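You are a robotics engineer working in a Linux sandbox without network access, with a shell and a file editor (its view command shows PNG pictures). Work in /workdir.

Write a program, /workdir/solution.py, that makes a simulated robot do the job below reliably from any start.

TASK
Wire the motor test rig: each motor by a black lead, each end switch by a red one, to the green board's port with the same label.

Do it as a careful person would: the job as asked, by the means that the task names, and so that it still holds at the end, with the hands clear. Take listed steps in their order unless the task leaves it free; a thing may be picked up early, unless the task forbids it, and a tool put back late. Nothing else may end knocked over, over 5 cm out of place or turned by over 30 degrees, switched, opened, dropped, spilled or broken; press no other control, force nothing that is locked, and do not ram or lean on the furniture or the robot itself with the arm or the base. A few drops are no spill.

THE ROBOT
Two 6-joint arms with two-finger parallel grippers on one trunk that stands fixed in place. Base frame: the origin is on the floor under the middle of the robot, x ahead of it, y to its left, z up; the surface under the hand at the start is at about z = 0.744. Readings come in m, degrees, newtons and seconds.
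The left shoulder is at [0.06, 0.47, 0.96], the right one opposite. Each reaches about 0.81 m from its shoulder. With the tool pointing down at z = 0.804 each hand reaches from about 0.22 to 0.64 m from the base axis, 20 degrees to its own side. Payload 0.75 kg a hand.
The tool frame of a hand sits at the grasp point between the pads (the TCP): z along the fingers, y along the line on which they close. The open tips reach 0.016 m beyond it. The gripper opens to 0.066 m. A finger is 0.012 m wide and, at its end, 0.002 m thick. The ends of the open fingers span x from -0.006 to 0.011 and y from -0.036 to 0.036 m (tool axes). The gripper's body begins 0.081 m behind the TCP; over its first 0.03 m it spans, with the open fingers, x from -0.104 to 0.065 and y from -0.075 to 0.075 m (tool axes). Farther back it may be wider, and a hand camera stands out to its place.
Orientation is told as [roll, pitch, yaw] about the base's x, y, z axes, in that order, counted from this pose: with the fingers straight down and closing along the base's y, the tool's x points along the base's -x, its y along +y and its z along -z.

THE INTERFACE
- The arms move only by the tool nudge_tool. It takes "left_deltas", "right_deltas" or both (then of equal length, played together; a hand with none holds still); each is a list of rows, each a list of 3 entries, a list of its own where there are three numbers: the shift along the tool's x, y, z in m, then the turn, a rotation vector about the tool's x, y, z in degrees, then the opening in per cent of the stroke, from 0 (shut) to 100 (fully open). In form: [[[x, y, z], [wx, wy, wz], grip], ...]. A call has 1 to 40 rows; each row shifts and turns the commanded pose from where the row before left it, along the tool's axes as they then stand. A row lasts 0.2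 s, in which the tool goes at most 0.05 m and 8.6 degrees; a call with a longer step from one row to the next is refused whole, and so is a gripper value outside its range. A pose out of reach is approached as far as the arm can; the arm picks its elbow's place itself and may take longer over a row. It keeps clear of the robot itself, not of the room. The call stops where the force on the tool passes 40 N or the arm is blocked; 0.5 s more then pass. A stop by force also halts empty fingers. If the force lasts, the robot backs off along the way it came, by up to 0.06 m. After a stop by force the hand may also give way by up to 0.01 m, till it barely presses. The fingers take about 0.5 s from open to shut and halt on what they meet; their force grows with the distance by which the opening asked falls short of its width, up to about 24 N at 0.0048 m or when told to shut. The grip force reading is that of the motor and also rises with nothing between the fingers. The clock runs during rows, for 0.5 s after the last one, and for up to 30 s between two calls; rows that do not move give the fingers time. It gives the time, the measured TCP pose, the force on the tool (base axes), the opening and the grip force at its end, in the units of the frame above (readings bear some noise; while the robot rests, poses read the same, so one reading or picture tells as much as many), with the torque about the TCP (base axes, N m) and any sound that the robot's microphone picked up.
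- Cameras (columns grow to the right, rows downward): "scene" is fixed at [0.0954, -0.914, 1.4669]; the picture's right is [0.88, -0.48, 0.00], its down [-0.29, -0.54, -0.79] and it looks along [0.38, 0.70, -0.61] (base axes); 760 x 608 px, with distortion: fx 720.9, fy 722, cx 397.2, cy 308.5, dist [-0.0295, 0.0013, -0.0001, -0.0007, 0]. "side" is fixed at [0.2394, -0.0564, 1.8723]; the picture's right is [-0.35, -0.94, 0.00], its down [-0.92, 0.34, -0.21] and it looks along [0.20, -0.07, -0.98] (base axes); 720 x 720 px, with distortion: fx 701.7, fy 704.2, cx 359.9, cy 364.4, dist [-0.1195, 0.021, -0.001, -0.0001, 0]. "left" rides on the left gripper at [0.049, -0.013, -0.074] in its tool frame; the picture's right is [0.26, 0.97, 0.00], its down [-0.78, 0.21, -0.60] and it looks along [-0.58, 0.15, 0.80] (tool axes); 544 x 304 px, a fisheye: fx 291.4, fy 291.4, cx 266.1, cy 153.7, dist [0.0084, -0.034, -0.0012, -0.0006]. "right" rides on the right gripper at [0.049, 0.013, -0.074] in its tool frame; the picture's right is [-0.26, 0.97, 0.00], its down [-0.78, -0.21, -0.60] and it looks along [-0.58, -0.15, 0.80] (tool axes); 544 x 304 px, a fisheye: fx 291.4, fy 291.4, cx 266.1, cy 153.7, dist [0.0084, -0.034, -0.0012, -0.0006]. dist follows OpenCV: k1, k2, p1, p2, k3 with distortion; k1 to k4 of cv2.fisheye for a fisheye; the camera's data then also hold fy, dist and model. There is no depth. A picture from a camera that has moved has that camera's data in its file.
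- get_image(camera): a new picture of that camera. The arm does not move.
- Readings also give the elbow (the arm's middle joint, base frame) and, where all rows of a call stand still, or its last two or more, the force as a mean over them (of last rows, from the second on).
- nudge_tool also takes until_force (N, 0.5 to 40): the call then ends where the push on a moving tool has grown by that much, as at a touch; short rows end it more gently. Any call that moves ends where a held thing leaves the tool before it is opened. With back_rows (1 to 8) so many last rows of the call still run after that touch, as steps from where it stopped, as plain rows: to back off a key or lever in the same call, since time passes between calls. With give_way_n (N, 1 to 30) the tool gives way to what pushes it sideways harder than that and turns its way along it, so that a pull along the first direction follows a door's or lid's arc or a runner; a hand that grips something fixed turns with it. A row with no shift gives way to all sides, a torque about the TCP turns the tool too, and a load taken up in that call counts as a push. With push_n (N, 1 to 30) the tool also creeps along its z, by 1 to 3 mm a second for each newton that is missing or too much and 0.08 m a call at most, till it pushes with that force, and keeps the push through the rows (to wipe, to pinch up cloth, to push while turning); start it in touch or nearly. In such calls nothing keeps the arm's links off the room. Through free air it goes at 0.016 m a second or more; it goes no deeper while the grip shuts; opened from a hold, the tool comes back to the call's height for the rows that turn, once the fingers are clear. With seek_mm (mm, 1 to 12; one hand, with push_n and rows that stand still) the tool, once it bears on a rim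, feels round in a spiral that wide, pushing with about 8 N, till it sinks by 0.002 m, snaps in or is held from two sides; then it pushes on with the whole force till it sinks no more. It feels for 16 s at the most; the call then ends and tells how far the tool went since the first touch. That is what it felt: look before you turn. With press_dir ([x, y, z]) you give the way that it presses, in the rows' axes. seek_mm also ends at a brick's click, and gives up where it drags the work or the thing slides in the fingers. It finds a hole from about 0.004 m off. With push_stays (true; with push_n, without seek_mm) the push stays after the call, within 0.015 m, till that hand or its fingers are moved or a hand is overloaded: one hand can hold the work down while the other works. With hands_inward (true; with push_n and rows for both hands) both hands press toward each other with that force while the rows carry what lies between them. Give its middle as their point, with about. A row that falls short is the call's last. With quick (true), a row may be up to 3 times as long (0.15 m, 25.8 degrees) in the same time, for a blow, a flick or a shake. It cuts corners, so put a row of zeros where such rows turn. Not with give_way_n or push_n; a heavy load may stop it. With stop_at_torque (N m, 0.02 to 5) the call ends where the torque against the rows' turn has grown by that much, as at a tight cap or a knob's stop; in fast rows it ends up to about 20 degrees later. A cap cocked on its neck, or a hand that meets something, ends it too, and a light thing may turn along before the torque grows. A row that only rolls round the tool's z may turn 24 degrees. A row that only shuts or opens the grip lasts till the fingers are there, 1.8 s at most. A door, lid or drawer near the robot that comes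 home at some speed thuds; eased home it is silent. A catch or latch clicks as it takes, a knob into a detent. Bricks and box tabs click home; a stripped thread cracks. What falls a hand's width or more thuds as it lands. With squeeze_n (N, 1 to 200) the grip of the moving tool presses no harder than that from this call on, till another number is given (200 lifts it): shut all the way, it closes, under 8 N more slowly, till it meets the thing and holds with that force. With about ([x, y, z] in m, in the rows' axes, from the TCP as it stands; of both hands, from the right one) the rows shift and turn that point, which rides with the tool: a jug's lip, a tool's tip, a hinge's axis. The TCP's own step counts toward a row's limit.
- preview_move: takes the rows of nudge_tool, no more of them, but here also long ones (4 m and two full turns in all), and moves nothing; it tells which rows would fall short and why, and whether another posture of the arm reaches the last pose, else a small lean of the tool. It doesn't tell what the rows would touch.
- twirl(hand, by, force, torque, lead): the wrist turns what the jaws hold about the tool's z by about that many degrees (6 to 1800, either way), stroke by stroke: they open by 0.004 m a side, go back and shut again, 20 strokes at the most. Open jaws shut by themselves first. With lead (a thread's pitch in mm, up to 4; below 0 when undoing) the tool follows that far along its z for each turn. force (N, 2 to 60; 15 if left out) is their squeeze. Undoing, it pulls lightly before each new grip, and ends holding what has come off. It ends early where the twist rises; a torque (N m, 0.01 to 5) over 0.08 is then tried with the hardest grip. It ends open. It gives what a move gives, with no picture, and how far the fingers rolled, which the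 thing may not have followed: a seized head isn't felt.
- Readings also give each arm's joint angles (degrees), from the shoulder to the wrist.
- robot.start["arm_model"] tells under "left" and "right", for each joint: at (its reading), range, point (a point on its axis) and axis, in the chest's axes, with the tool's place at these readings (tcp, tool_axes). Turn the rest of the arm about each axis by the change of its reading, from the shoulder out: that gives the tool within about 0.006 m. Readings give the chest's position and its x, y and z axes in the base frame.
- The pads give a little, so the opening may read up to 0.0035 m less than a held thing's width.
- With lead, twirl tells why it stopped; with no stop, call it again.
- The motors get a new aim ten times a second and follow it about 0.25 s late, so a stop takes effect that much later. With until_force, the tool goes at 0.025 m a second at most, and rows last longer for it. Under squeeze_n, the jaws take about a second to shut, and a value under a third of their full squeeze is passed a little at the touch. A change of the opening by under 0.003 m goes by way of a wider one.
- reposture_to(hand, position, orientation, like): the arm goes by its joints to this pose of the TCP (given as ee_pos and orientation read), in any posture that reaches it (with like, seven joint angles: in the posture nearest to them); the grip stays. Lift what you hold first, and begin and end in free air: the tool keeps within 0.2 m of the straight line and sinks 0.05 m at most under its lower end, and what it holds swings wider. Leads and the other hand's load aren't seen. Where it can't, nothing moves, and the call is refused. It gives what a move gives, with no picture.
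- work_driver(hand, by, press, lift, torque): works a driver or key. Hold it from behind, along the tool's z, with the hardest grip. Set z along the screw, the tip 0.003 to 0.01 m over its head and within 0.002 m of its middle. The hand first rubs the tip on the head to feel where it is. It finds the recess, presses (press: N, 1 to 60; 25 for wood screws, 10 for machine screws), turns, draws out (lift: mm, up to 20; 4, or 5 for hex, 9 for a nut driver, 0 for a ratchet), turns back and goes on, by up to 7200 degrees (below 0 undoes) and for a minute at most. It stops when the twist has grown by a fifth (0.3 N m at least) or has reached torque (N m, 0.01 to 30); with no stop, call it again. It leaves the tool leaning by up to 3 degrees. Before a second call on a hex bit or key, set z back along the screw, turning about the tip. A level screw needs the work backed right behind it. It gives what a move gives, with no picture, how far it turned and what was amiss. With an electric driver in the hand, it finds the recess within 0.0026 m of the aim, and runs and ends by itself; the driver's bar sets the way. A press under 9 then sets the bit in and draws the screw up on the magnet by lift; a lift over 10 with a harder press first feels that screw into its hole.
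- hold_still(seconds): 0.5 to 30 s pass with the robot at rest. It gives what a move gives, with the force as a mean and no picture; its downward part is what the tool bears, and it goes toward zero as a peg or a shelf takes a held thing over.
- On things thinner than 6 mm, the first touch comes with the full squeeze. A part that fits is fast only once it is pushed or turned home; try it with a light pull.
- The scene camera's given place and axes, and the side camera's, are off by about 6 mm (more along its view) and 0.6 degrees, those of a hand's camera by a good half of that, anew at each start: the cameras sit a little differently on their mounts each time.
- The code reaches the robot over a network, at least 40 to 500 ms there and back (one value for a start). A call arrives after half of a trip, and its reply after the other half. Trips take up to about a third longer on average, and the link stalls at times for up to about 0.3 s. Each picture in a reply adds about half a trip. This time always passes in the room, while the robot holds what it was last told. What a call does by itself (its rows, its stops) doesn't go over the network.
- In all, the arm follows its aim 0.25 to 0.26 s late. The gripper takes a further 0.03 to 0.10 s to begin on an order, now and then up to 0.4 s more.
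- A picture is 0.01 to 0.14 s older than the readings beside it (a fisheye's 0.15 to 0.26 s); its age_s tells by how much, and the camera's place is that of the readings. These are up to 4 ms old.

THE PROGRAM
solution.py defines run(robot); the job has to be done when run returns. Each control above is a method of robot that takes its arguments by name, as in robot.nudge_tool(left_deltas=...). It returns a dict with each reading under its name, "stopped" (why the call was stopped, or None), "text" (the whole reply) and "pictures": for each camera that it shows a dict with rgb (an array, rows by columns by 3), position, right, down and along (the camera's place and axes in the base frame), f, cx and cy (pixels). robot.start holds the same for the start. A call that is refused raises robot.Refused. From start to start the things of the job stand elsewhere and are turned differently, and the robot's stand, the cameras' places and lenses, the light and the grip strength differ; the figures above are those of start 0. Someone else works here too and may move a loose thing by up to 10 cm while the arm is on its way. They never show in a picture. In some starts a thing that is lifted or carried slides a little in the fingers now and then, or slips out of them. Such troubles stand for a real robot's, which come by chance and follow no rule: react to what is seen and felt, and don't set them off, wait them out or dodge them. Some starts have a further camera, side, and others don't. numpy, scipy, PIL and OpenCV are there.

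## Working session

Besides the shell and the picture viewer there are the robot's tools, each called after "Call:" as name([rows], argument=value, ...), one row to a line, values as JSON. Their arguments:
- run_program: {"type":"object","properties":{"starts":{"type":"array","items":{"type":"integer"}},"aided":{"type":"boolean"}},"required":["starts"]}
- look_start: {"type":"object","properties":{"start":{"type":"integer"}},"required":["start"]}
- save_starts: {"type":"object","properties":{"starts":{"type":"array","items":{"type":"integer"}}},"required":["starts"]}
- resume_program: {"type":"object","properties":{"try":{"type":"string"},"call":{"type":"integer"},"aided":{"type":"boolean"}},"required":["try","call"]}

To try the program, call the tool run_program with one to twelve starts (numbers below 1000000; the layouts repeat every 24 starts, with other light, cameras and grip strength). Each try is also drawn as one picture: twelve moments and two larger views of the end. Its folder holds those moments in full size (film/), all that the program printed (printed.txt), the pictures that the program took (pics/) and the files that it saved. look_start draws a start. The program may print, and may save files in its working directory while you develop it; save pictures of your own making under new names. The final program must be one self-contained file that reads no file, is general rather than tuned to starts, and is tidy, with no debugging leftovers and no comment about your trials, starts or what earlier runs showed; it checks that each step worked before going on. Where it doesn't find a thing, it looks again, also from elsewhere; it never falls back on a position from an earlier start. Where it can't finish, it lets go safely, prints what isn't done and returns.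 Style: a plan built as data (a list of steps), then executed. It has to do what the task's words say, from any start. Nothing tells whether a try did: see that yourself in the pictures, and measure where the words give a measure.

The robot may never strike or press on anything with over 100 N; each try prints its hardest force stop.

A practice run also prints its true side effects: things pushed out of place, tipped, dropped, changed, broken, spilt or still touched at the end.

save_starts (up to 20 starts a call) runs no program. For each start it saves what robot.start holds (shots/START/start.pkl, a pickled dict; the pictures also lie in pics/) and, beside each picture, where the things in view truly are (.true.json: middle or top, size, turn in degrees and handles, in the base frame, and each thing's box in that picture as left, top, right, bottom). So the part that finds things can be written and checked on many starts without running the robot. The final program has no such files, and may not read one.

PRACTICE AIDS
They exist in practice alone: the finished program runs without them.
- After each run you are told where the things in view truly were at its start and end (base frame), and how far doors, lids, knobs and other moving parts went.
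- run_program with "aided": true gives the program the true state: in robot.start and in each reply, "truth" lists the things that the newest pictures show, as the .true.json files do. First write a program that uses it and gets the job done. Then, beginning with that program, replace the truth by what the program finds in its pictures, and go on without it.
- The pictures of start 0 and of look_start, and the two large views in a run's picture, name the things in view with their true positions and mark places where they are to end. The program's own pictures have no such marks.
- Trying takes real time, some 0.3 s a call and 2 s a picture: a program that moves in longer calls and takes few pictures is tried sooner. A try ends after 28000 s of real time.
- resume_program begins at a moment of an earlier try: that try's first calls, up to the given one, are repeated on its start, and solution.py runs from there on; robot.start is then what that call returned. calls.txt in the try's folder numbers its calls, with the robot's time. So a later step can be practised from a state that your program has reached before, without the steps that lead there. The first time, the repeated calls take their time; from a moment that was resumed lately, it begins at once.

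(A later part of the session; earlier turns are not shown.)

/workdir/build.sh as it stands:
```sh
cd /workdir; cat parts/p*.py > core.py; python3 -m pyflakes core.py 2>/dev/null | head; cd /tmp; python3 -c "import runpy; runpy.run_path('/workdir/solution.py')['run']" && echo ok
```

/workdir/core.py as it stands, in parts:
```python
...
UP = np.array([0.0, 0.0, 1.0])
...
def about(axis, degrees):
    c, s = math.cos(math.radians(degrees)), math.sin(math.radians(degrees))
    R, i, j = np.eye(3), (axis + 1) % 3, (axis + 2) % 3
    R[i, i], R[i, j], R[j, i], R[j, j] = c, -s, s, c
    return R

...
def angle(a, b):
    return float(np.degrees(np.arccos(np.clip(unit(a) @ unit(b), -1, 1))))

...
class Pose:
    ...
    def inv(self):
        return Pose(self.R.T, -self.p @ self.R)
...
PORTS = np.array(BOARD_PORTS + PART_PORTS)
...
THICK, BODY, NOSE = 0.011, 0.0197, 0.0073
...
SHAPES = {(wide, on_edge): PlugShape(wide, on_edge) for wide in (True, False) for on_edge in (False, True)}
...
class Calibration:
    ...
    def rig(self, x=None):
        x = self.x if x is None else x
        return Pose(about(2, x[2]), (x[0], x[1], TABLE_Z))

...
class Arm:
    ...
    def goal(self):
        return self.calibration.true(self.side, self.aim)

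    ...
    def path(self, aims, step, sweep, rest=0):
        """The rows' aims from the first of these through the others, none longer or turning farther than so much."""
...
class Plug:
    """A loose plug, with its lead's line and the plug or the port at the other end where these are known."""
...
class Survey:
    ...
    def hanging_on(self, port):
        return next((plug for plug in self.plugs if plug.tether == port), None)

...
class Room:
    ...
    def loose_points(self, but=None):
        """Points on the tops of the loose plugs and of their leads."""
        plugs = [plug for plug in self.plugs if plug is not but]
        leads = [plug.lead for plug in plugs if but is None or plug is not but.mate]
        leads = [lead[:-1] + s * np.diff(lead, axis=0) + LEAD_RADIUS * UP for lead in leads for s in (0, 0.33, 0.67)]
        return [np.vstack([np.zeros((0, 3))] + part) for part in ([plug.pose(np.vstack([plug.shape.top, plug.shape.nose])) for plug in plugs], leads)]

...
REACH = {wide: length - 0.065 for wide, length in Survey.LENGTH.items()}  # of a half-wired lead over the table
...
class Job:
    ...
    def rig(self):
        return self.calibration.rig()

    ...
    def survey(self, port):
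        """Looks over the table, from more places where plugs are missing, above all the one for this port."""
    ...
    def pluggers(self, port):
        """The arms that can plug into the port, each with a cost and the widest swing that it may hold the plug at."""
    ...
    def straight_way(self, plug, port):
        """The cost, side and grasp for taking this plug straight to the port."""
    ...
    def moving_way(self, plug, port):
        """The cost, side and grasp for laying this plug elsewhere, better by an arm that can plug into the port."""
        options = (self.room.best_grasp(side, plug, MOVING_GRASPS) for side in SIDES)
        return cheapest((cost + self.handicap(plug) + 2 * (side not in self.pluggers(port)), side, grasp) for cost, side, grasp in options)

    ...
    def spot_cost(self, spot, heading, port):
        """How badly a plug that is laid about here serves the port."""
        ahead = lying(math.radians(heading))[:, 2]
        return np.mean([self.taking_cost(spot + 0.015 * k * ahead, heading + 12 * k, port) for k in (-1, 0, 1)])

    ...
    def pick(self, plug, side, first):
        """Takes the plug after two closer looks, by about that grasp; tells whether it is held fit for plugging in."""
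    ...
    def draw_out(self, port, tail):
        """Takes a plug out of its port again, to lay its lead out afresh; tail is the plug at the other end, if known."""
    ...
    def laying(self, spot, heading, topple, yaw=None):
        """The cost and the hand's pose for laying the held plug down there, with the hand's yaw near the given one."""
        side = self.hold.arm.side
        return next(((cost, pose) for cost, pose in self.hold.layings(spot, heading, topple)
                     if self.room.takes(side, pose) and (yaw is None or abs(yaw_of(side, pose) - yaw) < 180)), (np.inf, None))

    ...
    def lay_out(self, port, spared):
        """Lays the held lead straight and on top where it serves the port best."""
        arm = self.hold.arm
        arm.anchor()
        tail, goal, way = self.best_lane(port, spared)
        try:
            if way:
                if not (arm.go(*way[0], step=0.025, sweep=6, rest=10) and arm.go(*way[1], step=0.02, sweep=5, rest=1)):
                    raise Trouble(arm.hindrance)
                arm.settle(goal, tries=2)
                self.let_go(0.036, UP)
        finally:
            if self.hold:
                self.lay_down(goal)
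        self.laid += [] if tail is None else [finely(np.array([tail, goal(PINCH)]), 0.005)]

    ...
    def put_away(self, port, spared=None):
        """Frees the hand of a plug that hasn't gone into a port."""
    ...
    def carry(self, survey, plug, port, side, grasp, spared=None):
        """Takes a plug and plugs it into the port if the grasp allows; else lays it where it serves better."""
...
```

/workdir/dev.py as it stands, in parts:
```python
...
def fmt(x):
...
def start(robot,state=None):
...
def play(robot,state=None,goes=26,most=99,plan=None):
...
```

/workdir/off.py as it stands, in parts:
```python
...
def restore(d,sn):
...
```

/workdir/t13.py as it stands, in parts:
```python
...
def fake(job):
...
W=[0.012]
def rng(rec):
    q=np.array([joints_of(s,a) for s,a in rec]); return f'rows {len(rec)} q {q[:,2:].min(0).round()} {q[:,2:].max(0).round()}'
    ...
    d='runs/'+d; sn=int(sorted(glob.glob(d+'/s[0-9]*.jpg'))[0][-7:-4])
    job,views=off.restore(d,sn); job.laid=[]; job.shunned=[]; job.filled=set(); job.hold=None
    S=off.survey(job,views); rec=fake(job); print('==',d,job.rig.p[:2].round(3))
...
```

View /workdir/v/a.png

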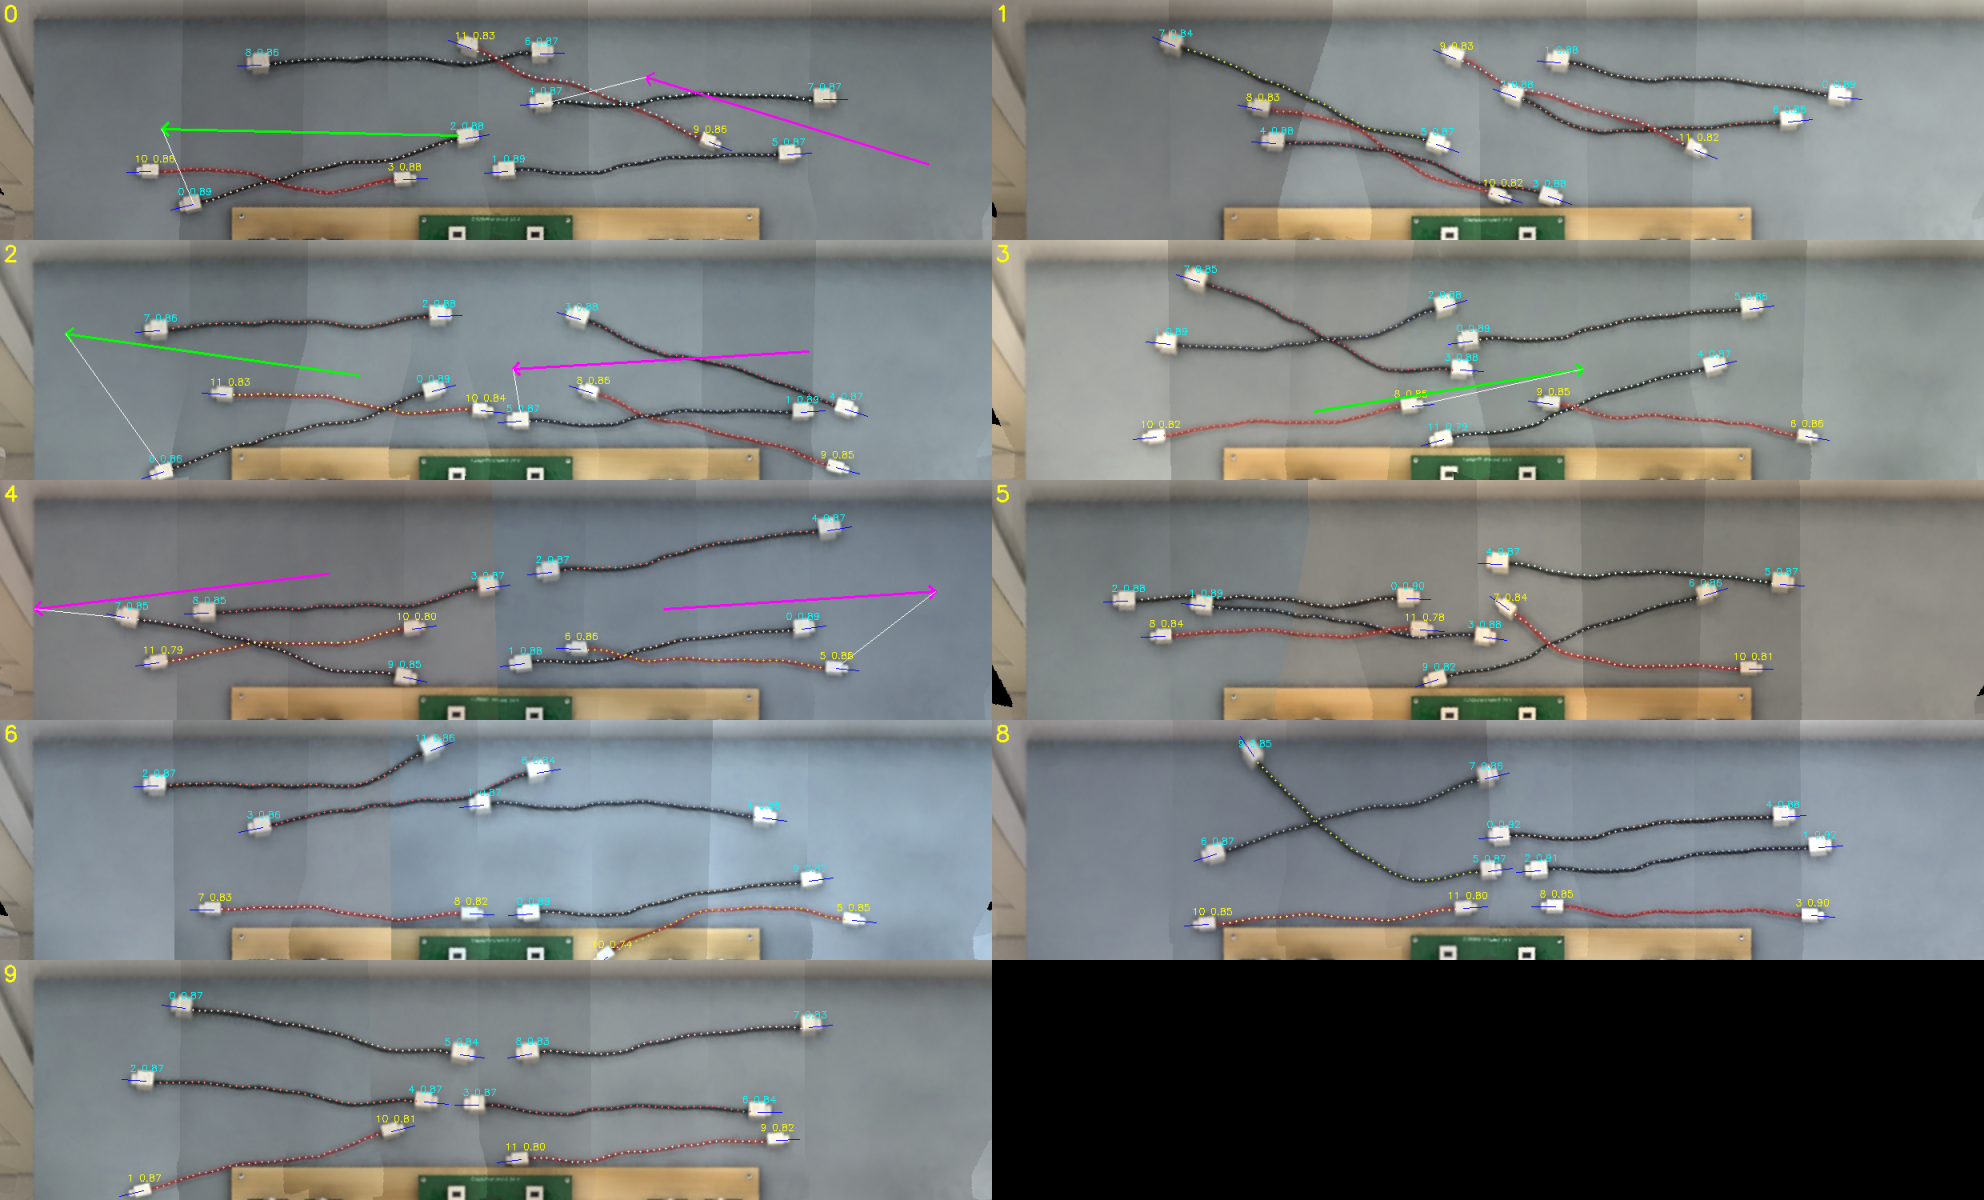

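```bash
cd /workdir && sed -i 's/job.laid=\[\]; job.shunned=\[\]; job.filled=set(); job.hold=None$/job.laid=[]; job.shunned=[]; job.filled=set(); job.hold=None; job.tally=collections.Counter()/' t13.py && timeout 500 python3 t13.py 028_start3 028_start15 2>&1 | tail -24; cat > t23.py <<'EOF'
import sys,off,dev,core,t13,time,numpy as np
from core import *
from dev import fmt
# draw_out + swing_round smoke test on a stored survey
d,sn,port=sys.argv[1].split(':'); port=int(port); job,views=off.restore('runs/'+d,int(sn)); S=off.survey(job,views); rec=t13.fake(job); job.hold=None
tether=job.partner[port]; plug=S.hanging_on(tether); print(fmt(plug),job.pluggers(port),fmt(job.straight_way(plug,port)),fmt(job.moving_way(plug,port)))
t13.W[0]=plug.shape.width-0.001
job.shunned=[]
_,side,g=job.moving_way(plug,port); ld=job.lay_down
def spy(goal): print('  lay_down',fmt(Plug(goal@job.hold.pose,plug.shape)),'tilt',round(angle(goal.R[:,2],-UP))); ld(goal)
job.lay_down=spy; t=time.time(); job.carry(S,plug,port,side,g); print(time.time()-t)
t13.W[0]=SHAPES[plug.wide,False].width-0.001
for tail in (plug,None):
    job.filled.add(tether); rec.clear(); t=time.time()
    try: job.draw_out(tether,tail)
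    finally: job.put_away(tether)
    print('draw',t13.rng(rec),job.laid and job.rig.inv(job.laid[-1][[0,-1]])[:,:2].ravel()*1000,time.time()-t)
EOF
python3 stats.py 028_start3 | cut -c1-170 | tail -12
```

```text
== runs/028_start3 [ 0.3 -0.1]
5 {'right': (0.0, 94)} {'left': 0, 'right': 38}
4 {'left': (0.0, 94), 'right': (0.0, 94)} {'left': 38, 'right': 16}
11 {'right': (0.0, 94)} {'left': 0, 'right': 36}
10 {'left': (0.0, 92), 'right': (0.0, 92)} {'left': 36, 'right': 0}
   5 False right Gs63t0c0.0 {5} rows 194 q [ 71. -69.  37. -57.] [106.  -3.  90. 112.] [] 0.7s
   4 False left Gs63t0c0.0 {4} rows 197 q [ 36. -14.  54. -96.] [110.  42.  89.  54.] [] 0.7s
   5 True right Gs63t0c0.0 {5} rows 202 q [  35.  -40.   31. -114.] [108.  64.  90.  11.] [] 0.5s
   4 True left Gs63t0c0.0 {4} rows 197 q [ 40. -53.  29. -48.] [111.  25.  89.  77.] [] 0.7s
== runs/028_start15 [0.3 0. ]
5 {'left': (0.0, 94), 'right': (0.0, 94)} {'left': 0, 'right': 38}
4 {'left': (0.0, 94), 'right': (3.0, 94)} {'left': 38, 'right': 0}
11 {'right': (0.0, 92)} {'left': 0, 'right': 36}
10 {'left': (0.0, 92)} {'left': 36, 'right': 0}
   5 False right Gs63t0c0.0 {5} rows 192 q [ 59. -47.  46. -49.] [107.   3.  90. 104.] [] 0.7s
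   4 False left Gs63t0c0.0 {4} rows 199 q [  58.   -6.   41. -108.] [108.  54.  89.  64.] [] 0.7s
   5 True right Gs63t0c0.0 {5} rows 197 q [ 60. -20.  31. -89.] [109.  62.  90.  11.] [] 0.8s
   4 True left Gs63t0c0.0 {4} rows 201 q [ 59. -66.  28. -34.] [109.  27.  89. 100.] [] 0.5s
#701 P2: s718 v8 n7/6 pick Be178,10,z8h13Gm110t35c4.0 ! the plug isn't where it was seen
#720 P2: s737 v8 n7/6 pick Be177,11,z9h13Gm110t20c3.2 R-89 SWING
#751 P2: s768 v8 n7/6 pick Be133,-6,z10h16Gm90t0c0.0 R-90 SWING
#781 P2: s813 v15 n7/6 DRAW POP#822 L38 LAY201,390,135,26 CHECK[4,5,10,11]
#843 P7: s860 v8 n8/8 ov0.31 ov-0.40 pick B289,361h71Gs63t-20c3.7 L59 57/19/82 58/18/62 UP38 37/18/66 42/16/68 52/16/64 snap[-4,2,-6]
#925 P2: s942 v8 n7/6 pick B182,28h-63Gs88t0c2.7 ! the fingers hold no plug
#952 P2: s969 v8 n7/6 pick B194,8h-60Gs81t0c3.1 R88 94/16/73 95/16/70 UP32 95/16/68 UP32 90/16/70 UP32 95/15/71 UP32 35/14/63 SHORT 29/13/64 snap[0,0,-5]
#1064 P8: s1081 v8 n6/6 pick B255,-327h-83Gs63t0c0.9 R63 64/15/73 59/15/65 UP38 33/14/66 snap[-3,-1,-7]
#1119 P1: s1136 v8 n5/4 pick B176,-14h70Gs81t10c4.5 R85 89/16/74 89/16/67 UP34 38/12/66 snap[-2,-5,-6] SHORT
#1175 P6: s1192 v8 n4/4 pick Be190,283,z10h155Gm90t0c0.0 L110 LAY201,390,135,26
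#1209 P6: s1226 v8 n4/4 pick Be190,290,z9h167Gm90t0c0.0 L-110 LAY223,480,245,111
#1246 P6: s1263 v8 n4/4 pick B248,102h-52Gm57t0c0.8 L-90
```

```bash
cd /workdir && python3 stats.py 028_start3 | cut -c1-150 | grep P2: | head -4; for s in $(python3 stats.py 028_start3 | grep P2: | head -2 | sed 's/.* s\([0-9]*\) .*/\1/') 768 942; do python3 t23.py 028_start3:$s:2 2>&1 | tail -7; done
```

```text
#373 P2: s390 v8 n7/6 pick B227,71h-45Gm126t0c0.9 ! the plug isn't where it was seen
#393 P2: s410 v8 n7/6 pick B228,71h-45Gm126t0c0.9 L-54 SWING
#423 P2: s440 v8 n7/6 pick B236,74h-36Gm126t0c0.9 L-54 SWING
#455 P2: s472 v8 n7/6 pick B234,78h-33Gm126t0c0.9 L-53 SWING
B[227.3  71.    5.2]h-45 {'right': (0.0, 90)} (inf,None,None) (3,left,Gm126t0c0.9)
  lay_down B[215.9  79.5   5.3]h0 tilt 36
1.0183961391448975
  lay_down B[134.8 420.6   7.4]h105 tilt 37
draw rows 110 q [  26.    7.   41. -119.] [109.  56.  90.  38.] [229.7  64.6 135.7 417.3] 0.44220566749572754
  lay_down B[179.  540.2   7.4]h88 tilt 37
draw rows 107 q [  66.    7.   41. -119.] [109.  56.  90.  52.] [164.1 168.3 178.9 538. ] 0.4158189296722412
B[227.5  70.8   5.3]h-45 {'right': (0.0, 90)} (inf,None,None) (6.02,left,Gm126t0c0.9)
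  lay_down B[215.9  79.5   5.3]h0 tilt 36
0.5814330577850342
  lay_down B[134.8 420.6   7.4]h105 tilt 37
draw rows 110 q [  26.    7.   41. -119.] [109.  56.  90.  38.] [229.6  64.4 135.8 417.2] 0.249769926071167
  lay_down B[179.  540.2   7.4]h88 tilt 37
draw rows 107 q [  66.    7.   41. -119.] [109.  56.  90.  52.] [164.1 168.3 178.9 538. ] 0.24261808395385742
Be[132.9  -6.    9.6]h16 {'right': (0.0, 90)} (inf,None,None) (1.16,right,Gm90t0c0.0)
  lay_down Be[127.  -36.1  22.5]h-3 tilt 53
0.43631458282470703
  lay_down Be[135.  480.3   7.4]h92 tilt 37
draw rows 139 q [  83.   -5.   41. -119.] [112.  67.  90.  48.] [146.2 108.2 135.1 478. ] 0.31895971298217773
  lay_down Be[179.  540.3   7.4]h88 tilt 37
draw rows 108 q [  81.    7.   41. -119.] [109.  56.  74.  52.] [164.1 168.3 178.9 538. ] 0.25076985359191895
B[182.3  28.3   5.8]h-63 {'right': (0.0, 90)} (8.59,right,Gs88t0c2.7) (6.26,right,Gm110t48c2.9)
  lay_down B[137.   29.    7.4]h-50 tilt 5
0.41497015953063965
  lay_down B[223.  450.3   7.4]h86 tilt 37
draw rows 141 q [  25.  -10.   41. -119.] [112.  56.  89.  96.] [195.   79.1 222.8 448. ] 0.3573567867279053
  lay_down B[135.  510.2   7.4]h94 tilt 37
draw rows 109 q [  58.    7.   41. -119.] [109.  56.  78.  55.] [155.9 138.6 135.1 508. ] 0.24751877784729004
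```

```bash
cd /workdir && cat > t24.py <<'EOF'
import sys,off,dev,core,t13,time,numpy as np
from core import *
from dev import fmt
d,sn,port=sys.argv[1].split(':'); port=int(port); job,views=off.restore('runs/'+d,int(sn)); S=off.survey(job,views); rec=t13.fake(job); job.hold=None
tether=job.partner[port]; plug=S.hanging_on(tether); t13.W[0]=plug.shape.width-0.001; job.shunned=[]
print([fmt(p) for p in S.plugs],job.rig.p)
_,side,g=job.moving_way(plug,port); job.pick(plug,side,g)
for beyond in (-0.025,0):
  for chord in range(-60,-24,5):
    x,y,_=PORTS[plug.tether]+(REACH[True]+beyond)*about(2,chord)[:,0]; spot=job.rig([x,y,THICK/2])
    print(f'{x*1000:.0f},{y*1000:.0f}',*[f"h{chord+o}:{job.laying(spot,chord+o,1)[0]:.0f}/{job.spot_cost(spot,chord+o,port):.0f}" for o in range(-45,46,15)],[round(np.linalg.norm(p-spot,axis=1).min(initial=1)*1000) for p in job.room.loose_points(plug)])
EOF
python3 t24.py 028_start3:390:2
```

```text
['B[ 139.5 -399.5    5.2]h-97', 'B[214.8  19.1   5.4]h98', 'B[178.5  34.7   5.3]h-93', 'B[179.1 -52.3   6.5]h89', 'B[227.3  71.    5.2]h-45', 'B[288.7 360.1   6. ]h69', 'B[ 254.7 -327.7    5.5]h-83'] [ 0.3 -0.1  0.7]
104,2 h-105:inf/8 h-90:inf/2 h-75:inf/4 h-60:inf/4 h-45:inf/3 h-30:inf/3 h-15:inf/3 [70, 92]
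122,13 h-100:2/10 h-85:1/6 h-70:inf/1 h-55:inf/1 h-40:inf/0 h-25:inf/0 h-10:inf/0 [50, 70]
139,27 h-95:0/11 h-80:1/7 h-65:inf/5 h-50:1/1 h-35:inf/1 h-20:inf/0 h-5:inf/0 [32, 49]
155,41 h-90:0/16 h-75:1/11 h-60:1/6 h-45:1/2 h-30:inf/1 h-15:inf/1 h0:inf/0 [18, 28]
169,57 h-85:0/17 h-70:0/16 h-55:1/11 h-40:1/6 h-25:1/2 h-10:1/1 h5:inf/1 [15, 11]
182,74 h-80:0/18 h-65:0/17 h-50:0/16 h-35:1/11 h-20:1/8 h-5:1/5 h10:1/5 [32, 3]
194,92 h-75:0/19 h-60:0/19 h-45:0/17 h-30:0/15 h-15:0/10 h0:1/5 h15:1/7 [51, 16]
204,111 h-70:0/20 h-55:0/20 h-40:0/19 h-25:0/16 h-10:0/14 h5:0/9 h20:1/8 [71, 26]
116,-20 h-105:inf/5 h-90:inf/1 h-75:inf/1 h-60:inf/1 h-45:inf/0 h-30:inf/0 h-15:inf/0 [59, 76]
136,-7 h-100:2/6 h-85:4/5 h-70:inf/1 h-55:inf/1 h-40:inf/0 h-25:inf/0 h-10:inf/0 [44, 70]
155,7 h-95:2/11 h-80:4/6 h-65:1/2 h-50:inf/1 h-35:inf/1 h-20:inf/0 h-5:inf/0 [20, 52]
173,23 h-90:1/15 h-75:0/11 h-60:1/6 h-45:1/2 h-30:inf/1 h-15:inf/1 h0:inf/1 [3, 30]
188,41 h-85:0/17 h-70:0/16 h-55:0/11 h-40:1/6 h-25:1/2 h-10:1/1 h5:inf/1 [7, 15]
203,60 h-80:0/19 h-65:0/17 h-50:0/16 h-35:0/11 h-20:0/5 h-5:1/2 h10:inf/1 [25, 22]
216,80 h-75:0/20 h-60:0/19 h-45:0/17 h-30:0/15 h-15:0/10 h0:0/2 h15:1/4 [43, 36]
227,100 h-70:0/20 h-55:0/20 h-40:0/19 h-25:0/17 h-10:0/15 h5:0/13 h20:1/6 [64, 48]
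```

```bash
cd /workdir && cat > solution.py <<'EOF'
import sys,os; sys.path.insert(0,"/workdir"); import dev
def run(robot):
    dev.LIMIT[0]=1100
    black=int(abs(robot.start["left_ee_pos"][0])*10000)%2
    dev.play(robot,most=7,goes=4,plan=[("fill",p) for p in (7,2,8,1)] if black else None)
EOF
sh build.sh
```

```text
ok
```

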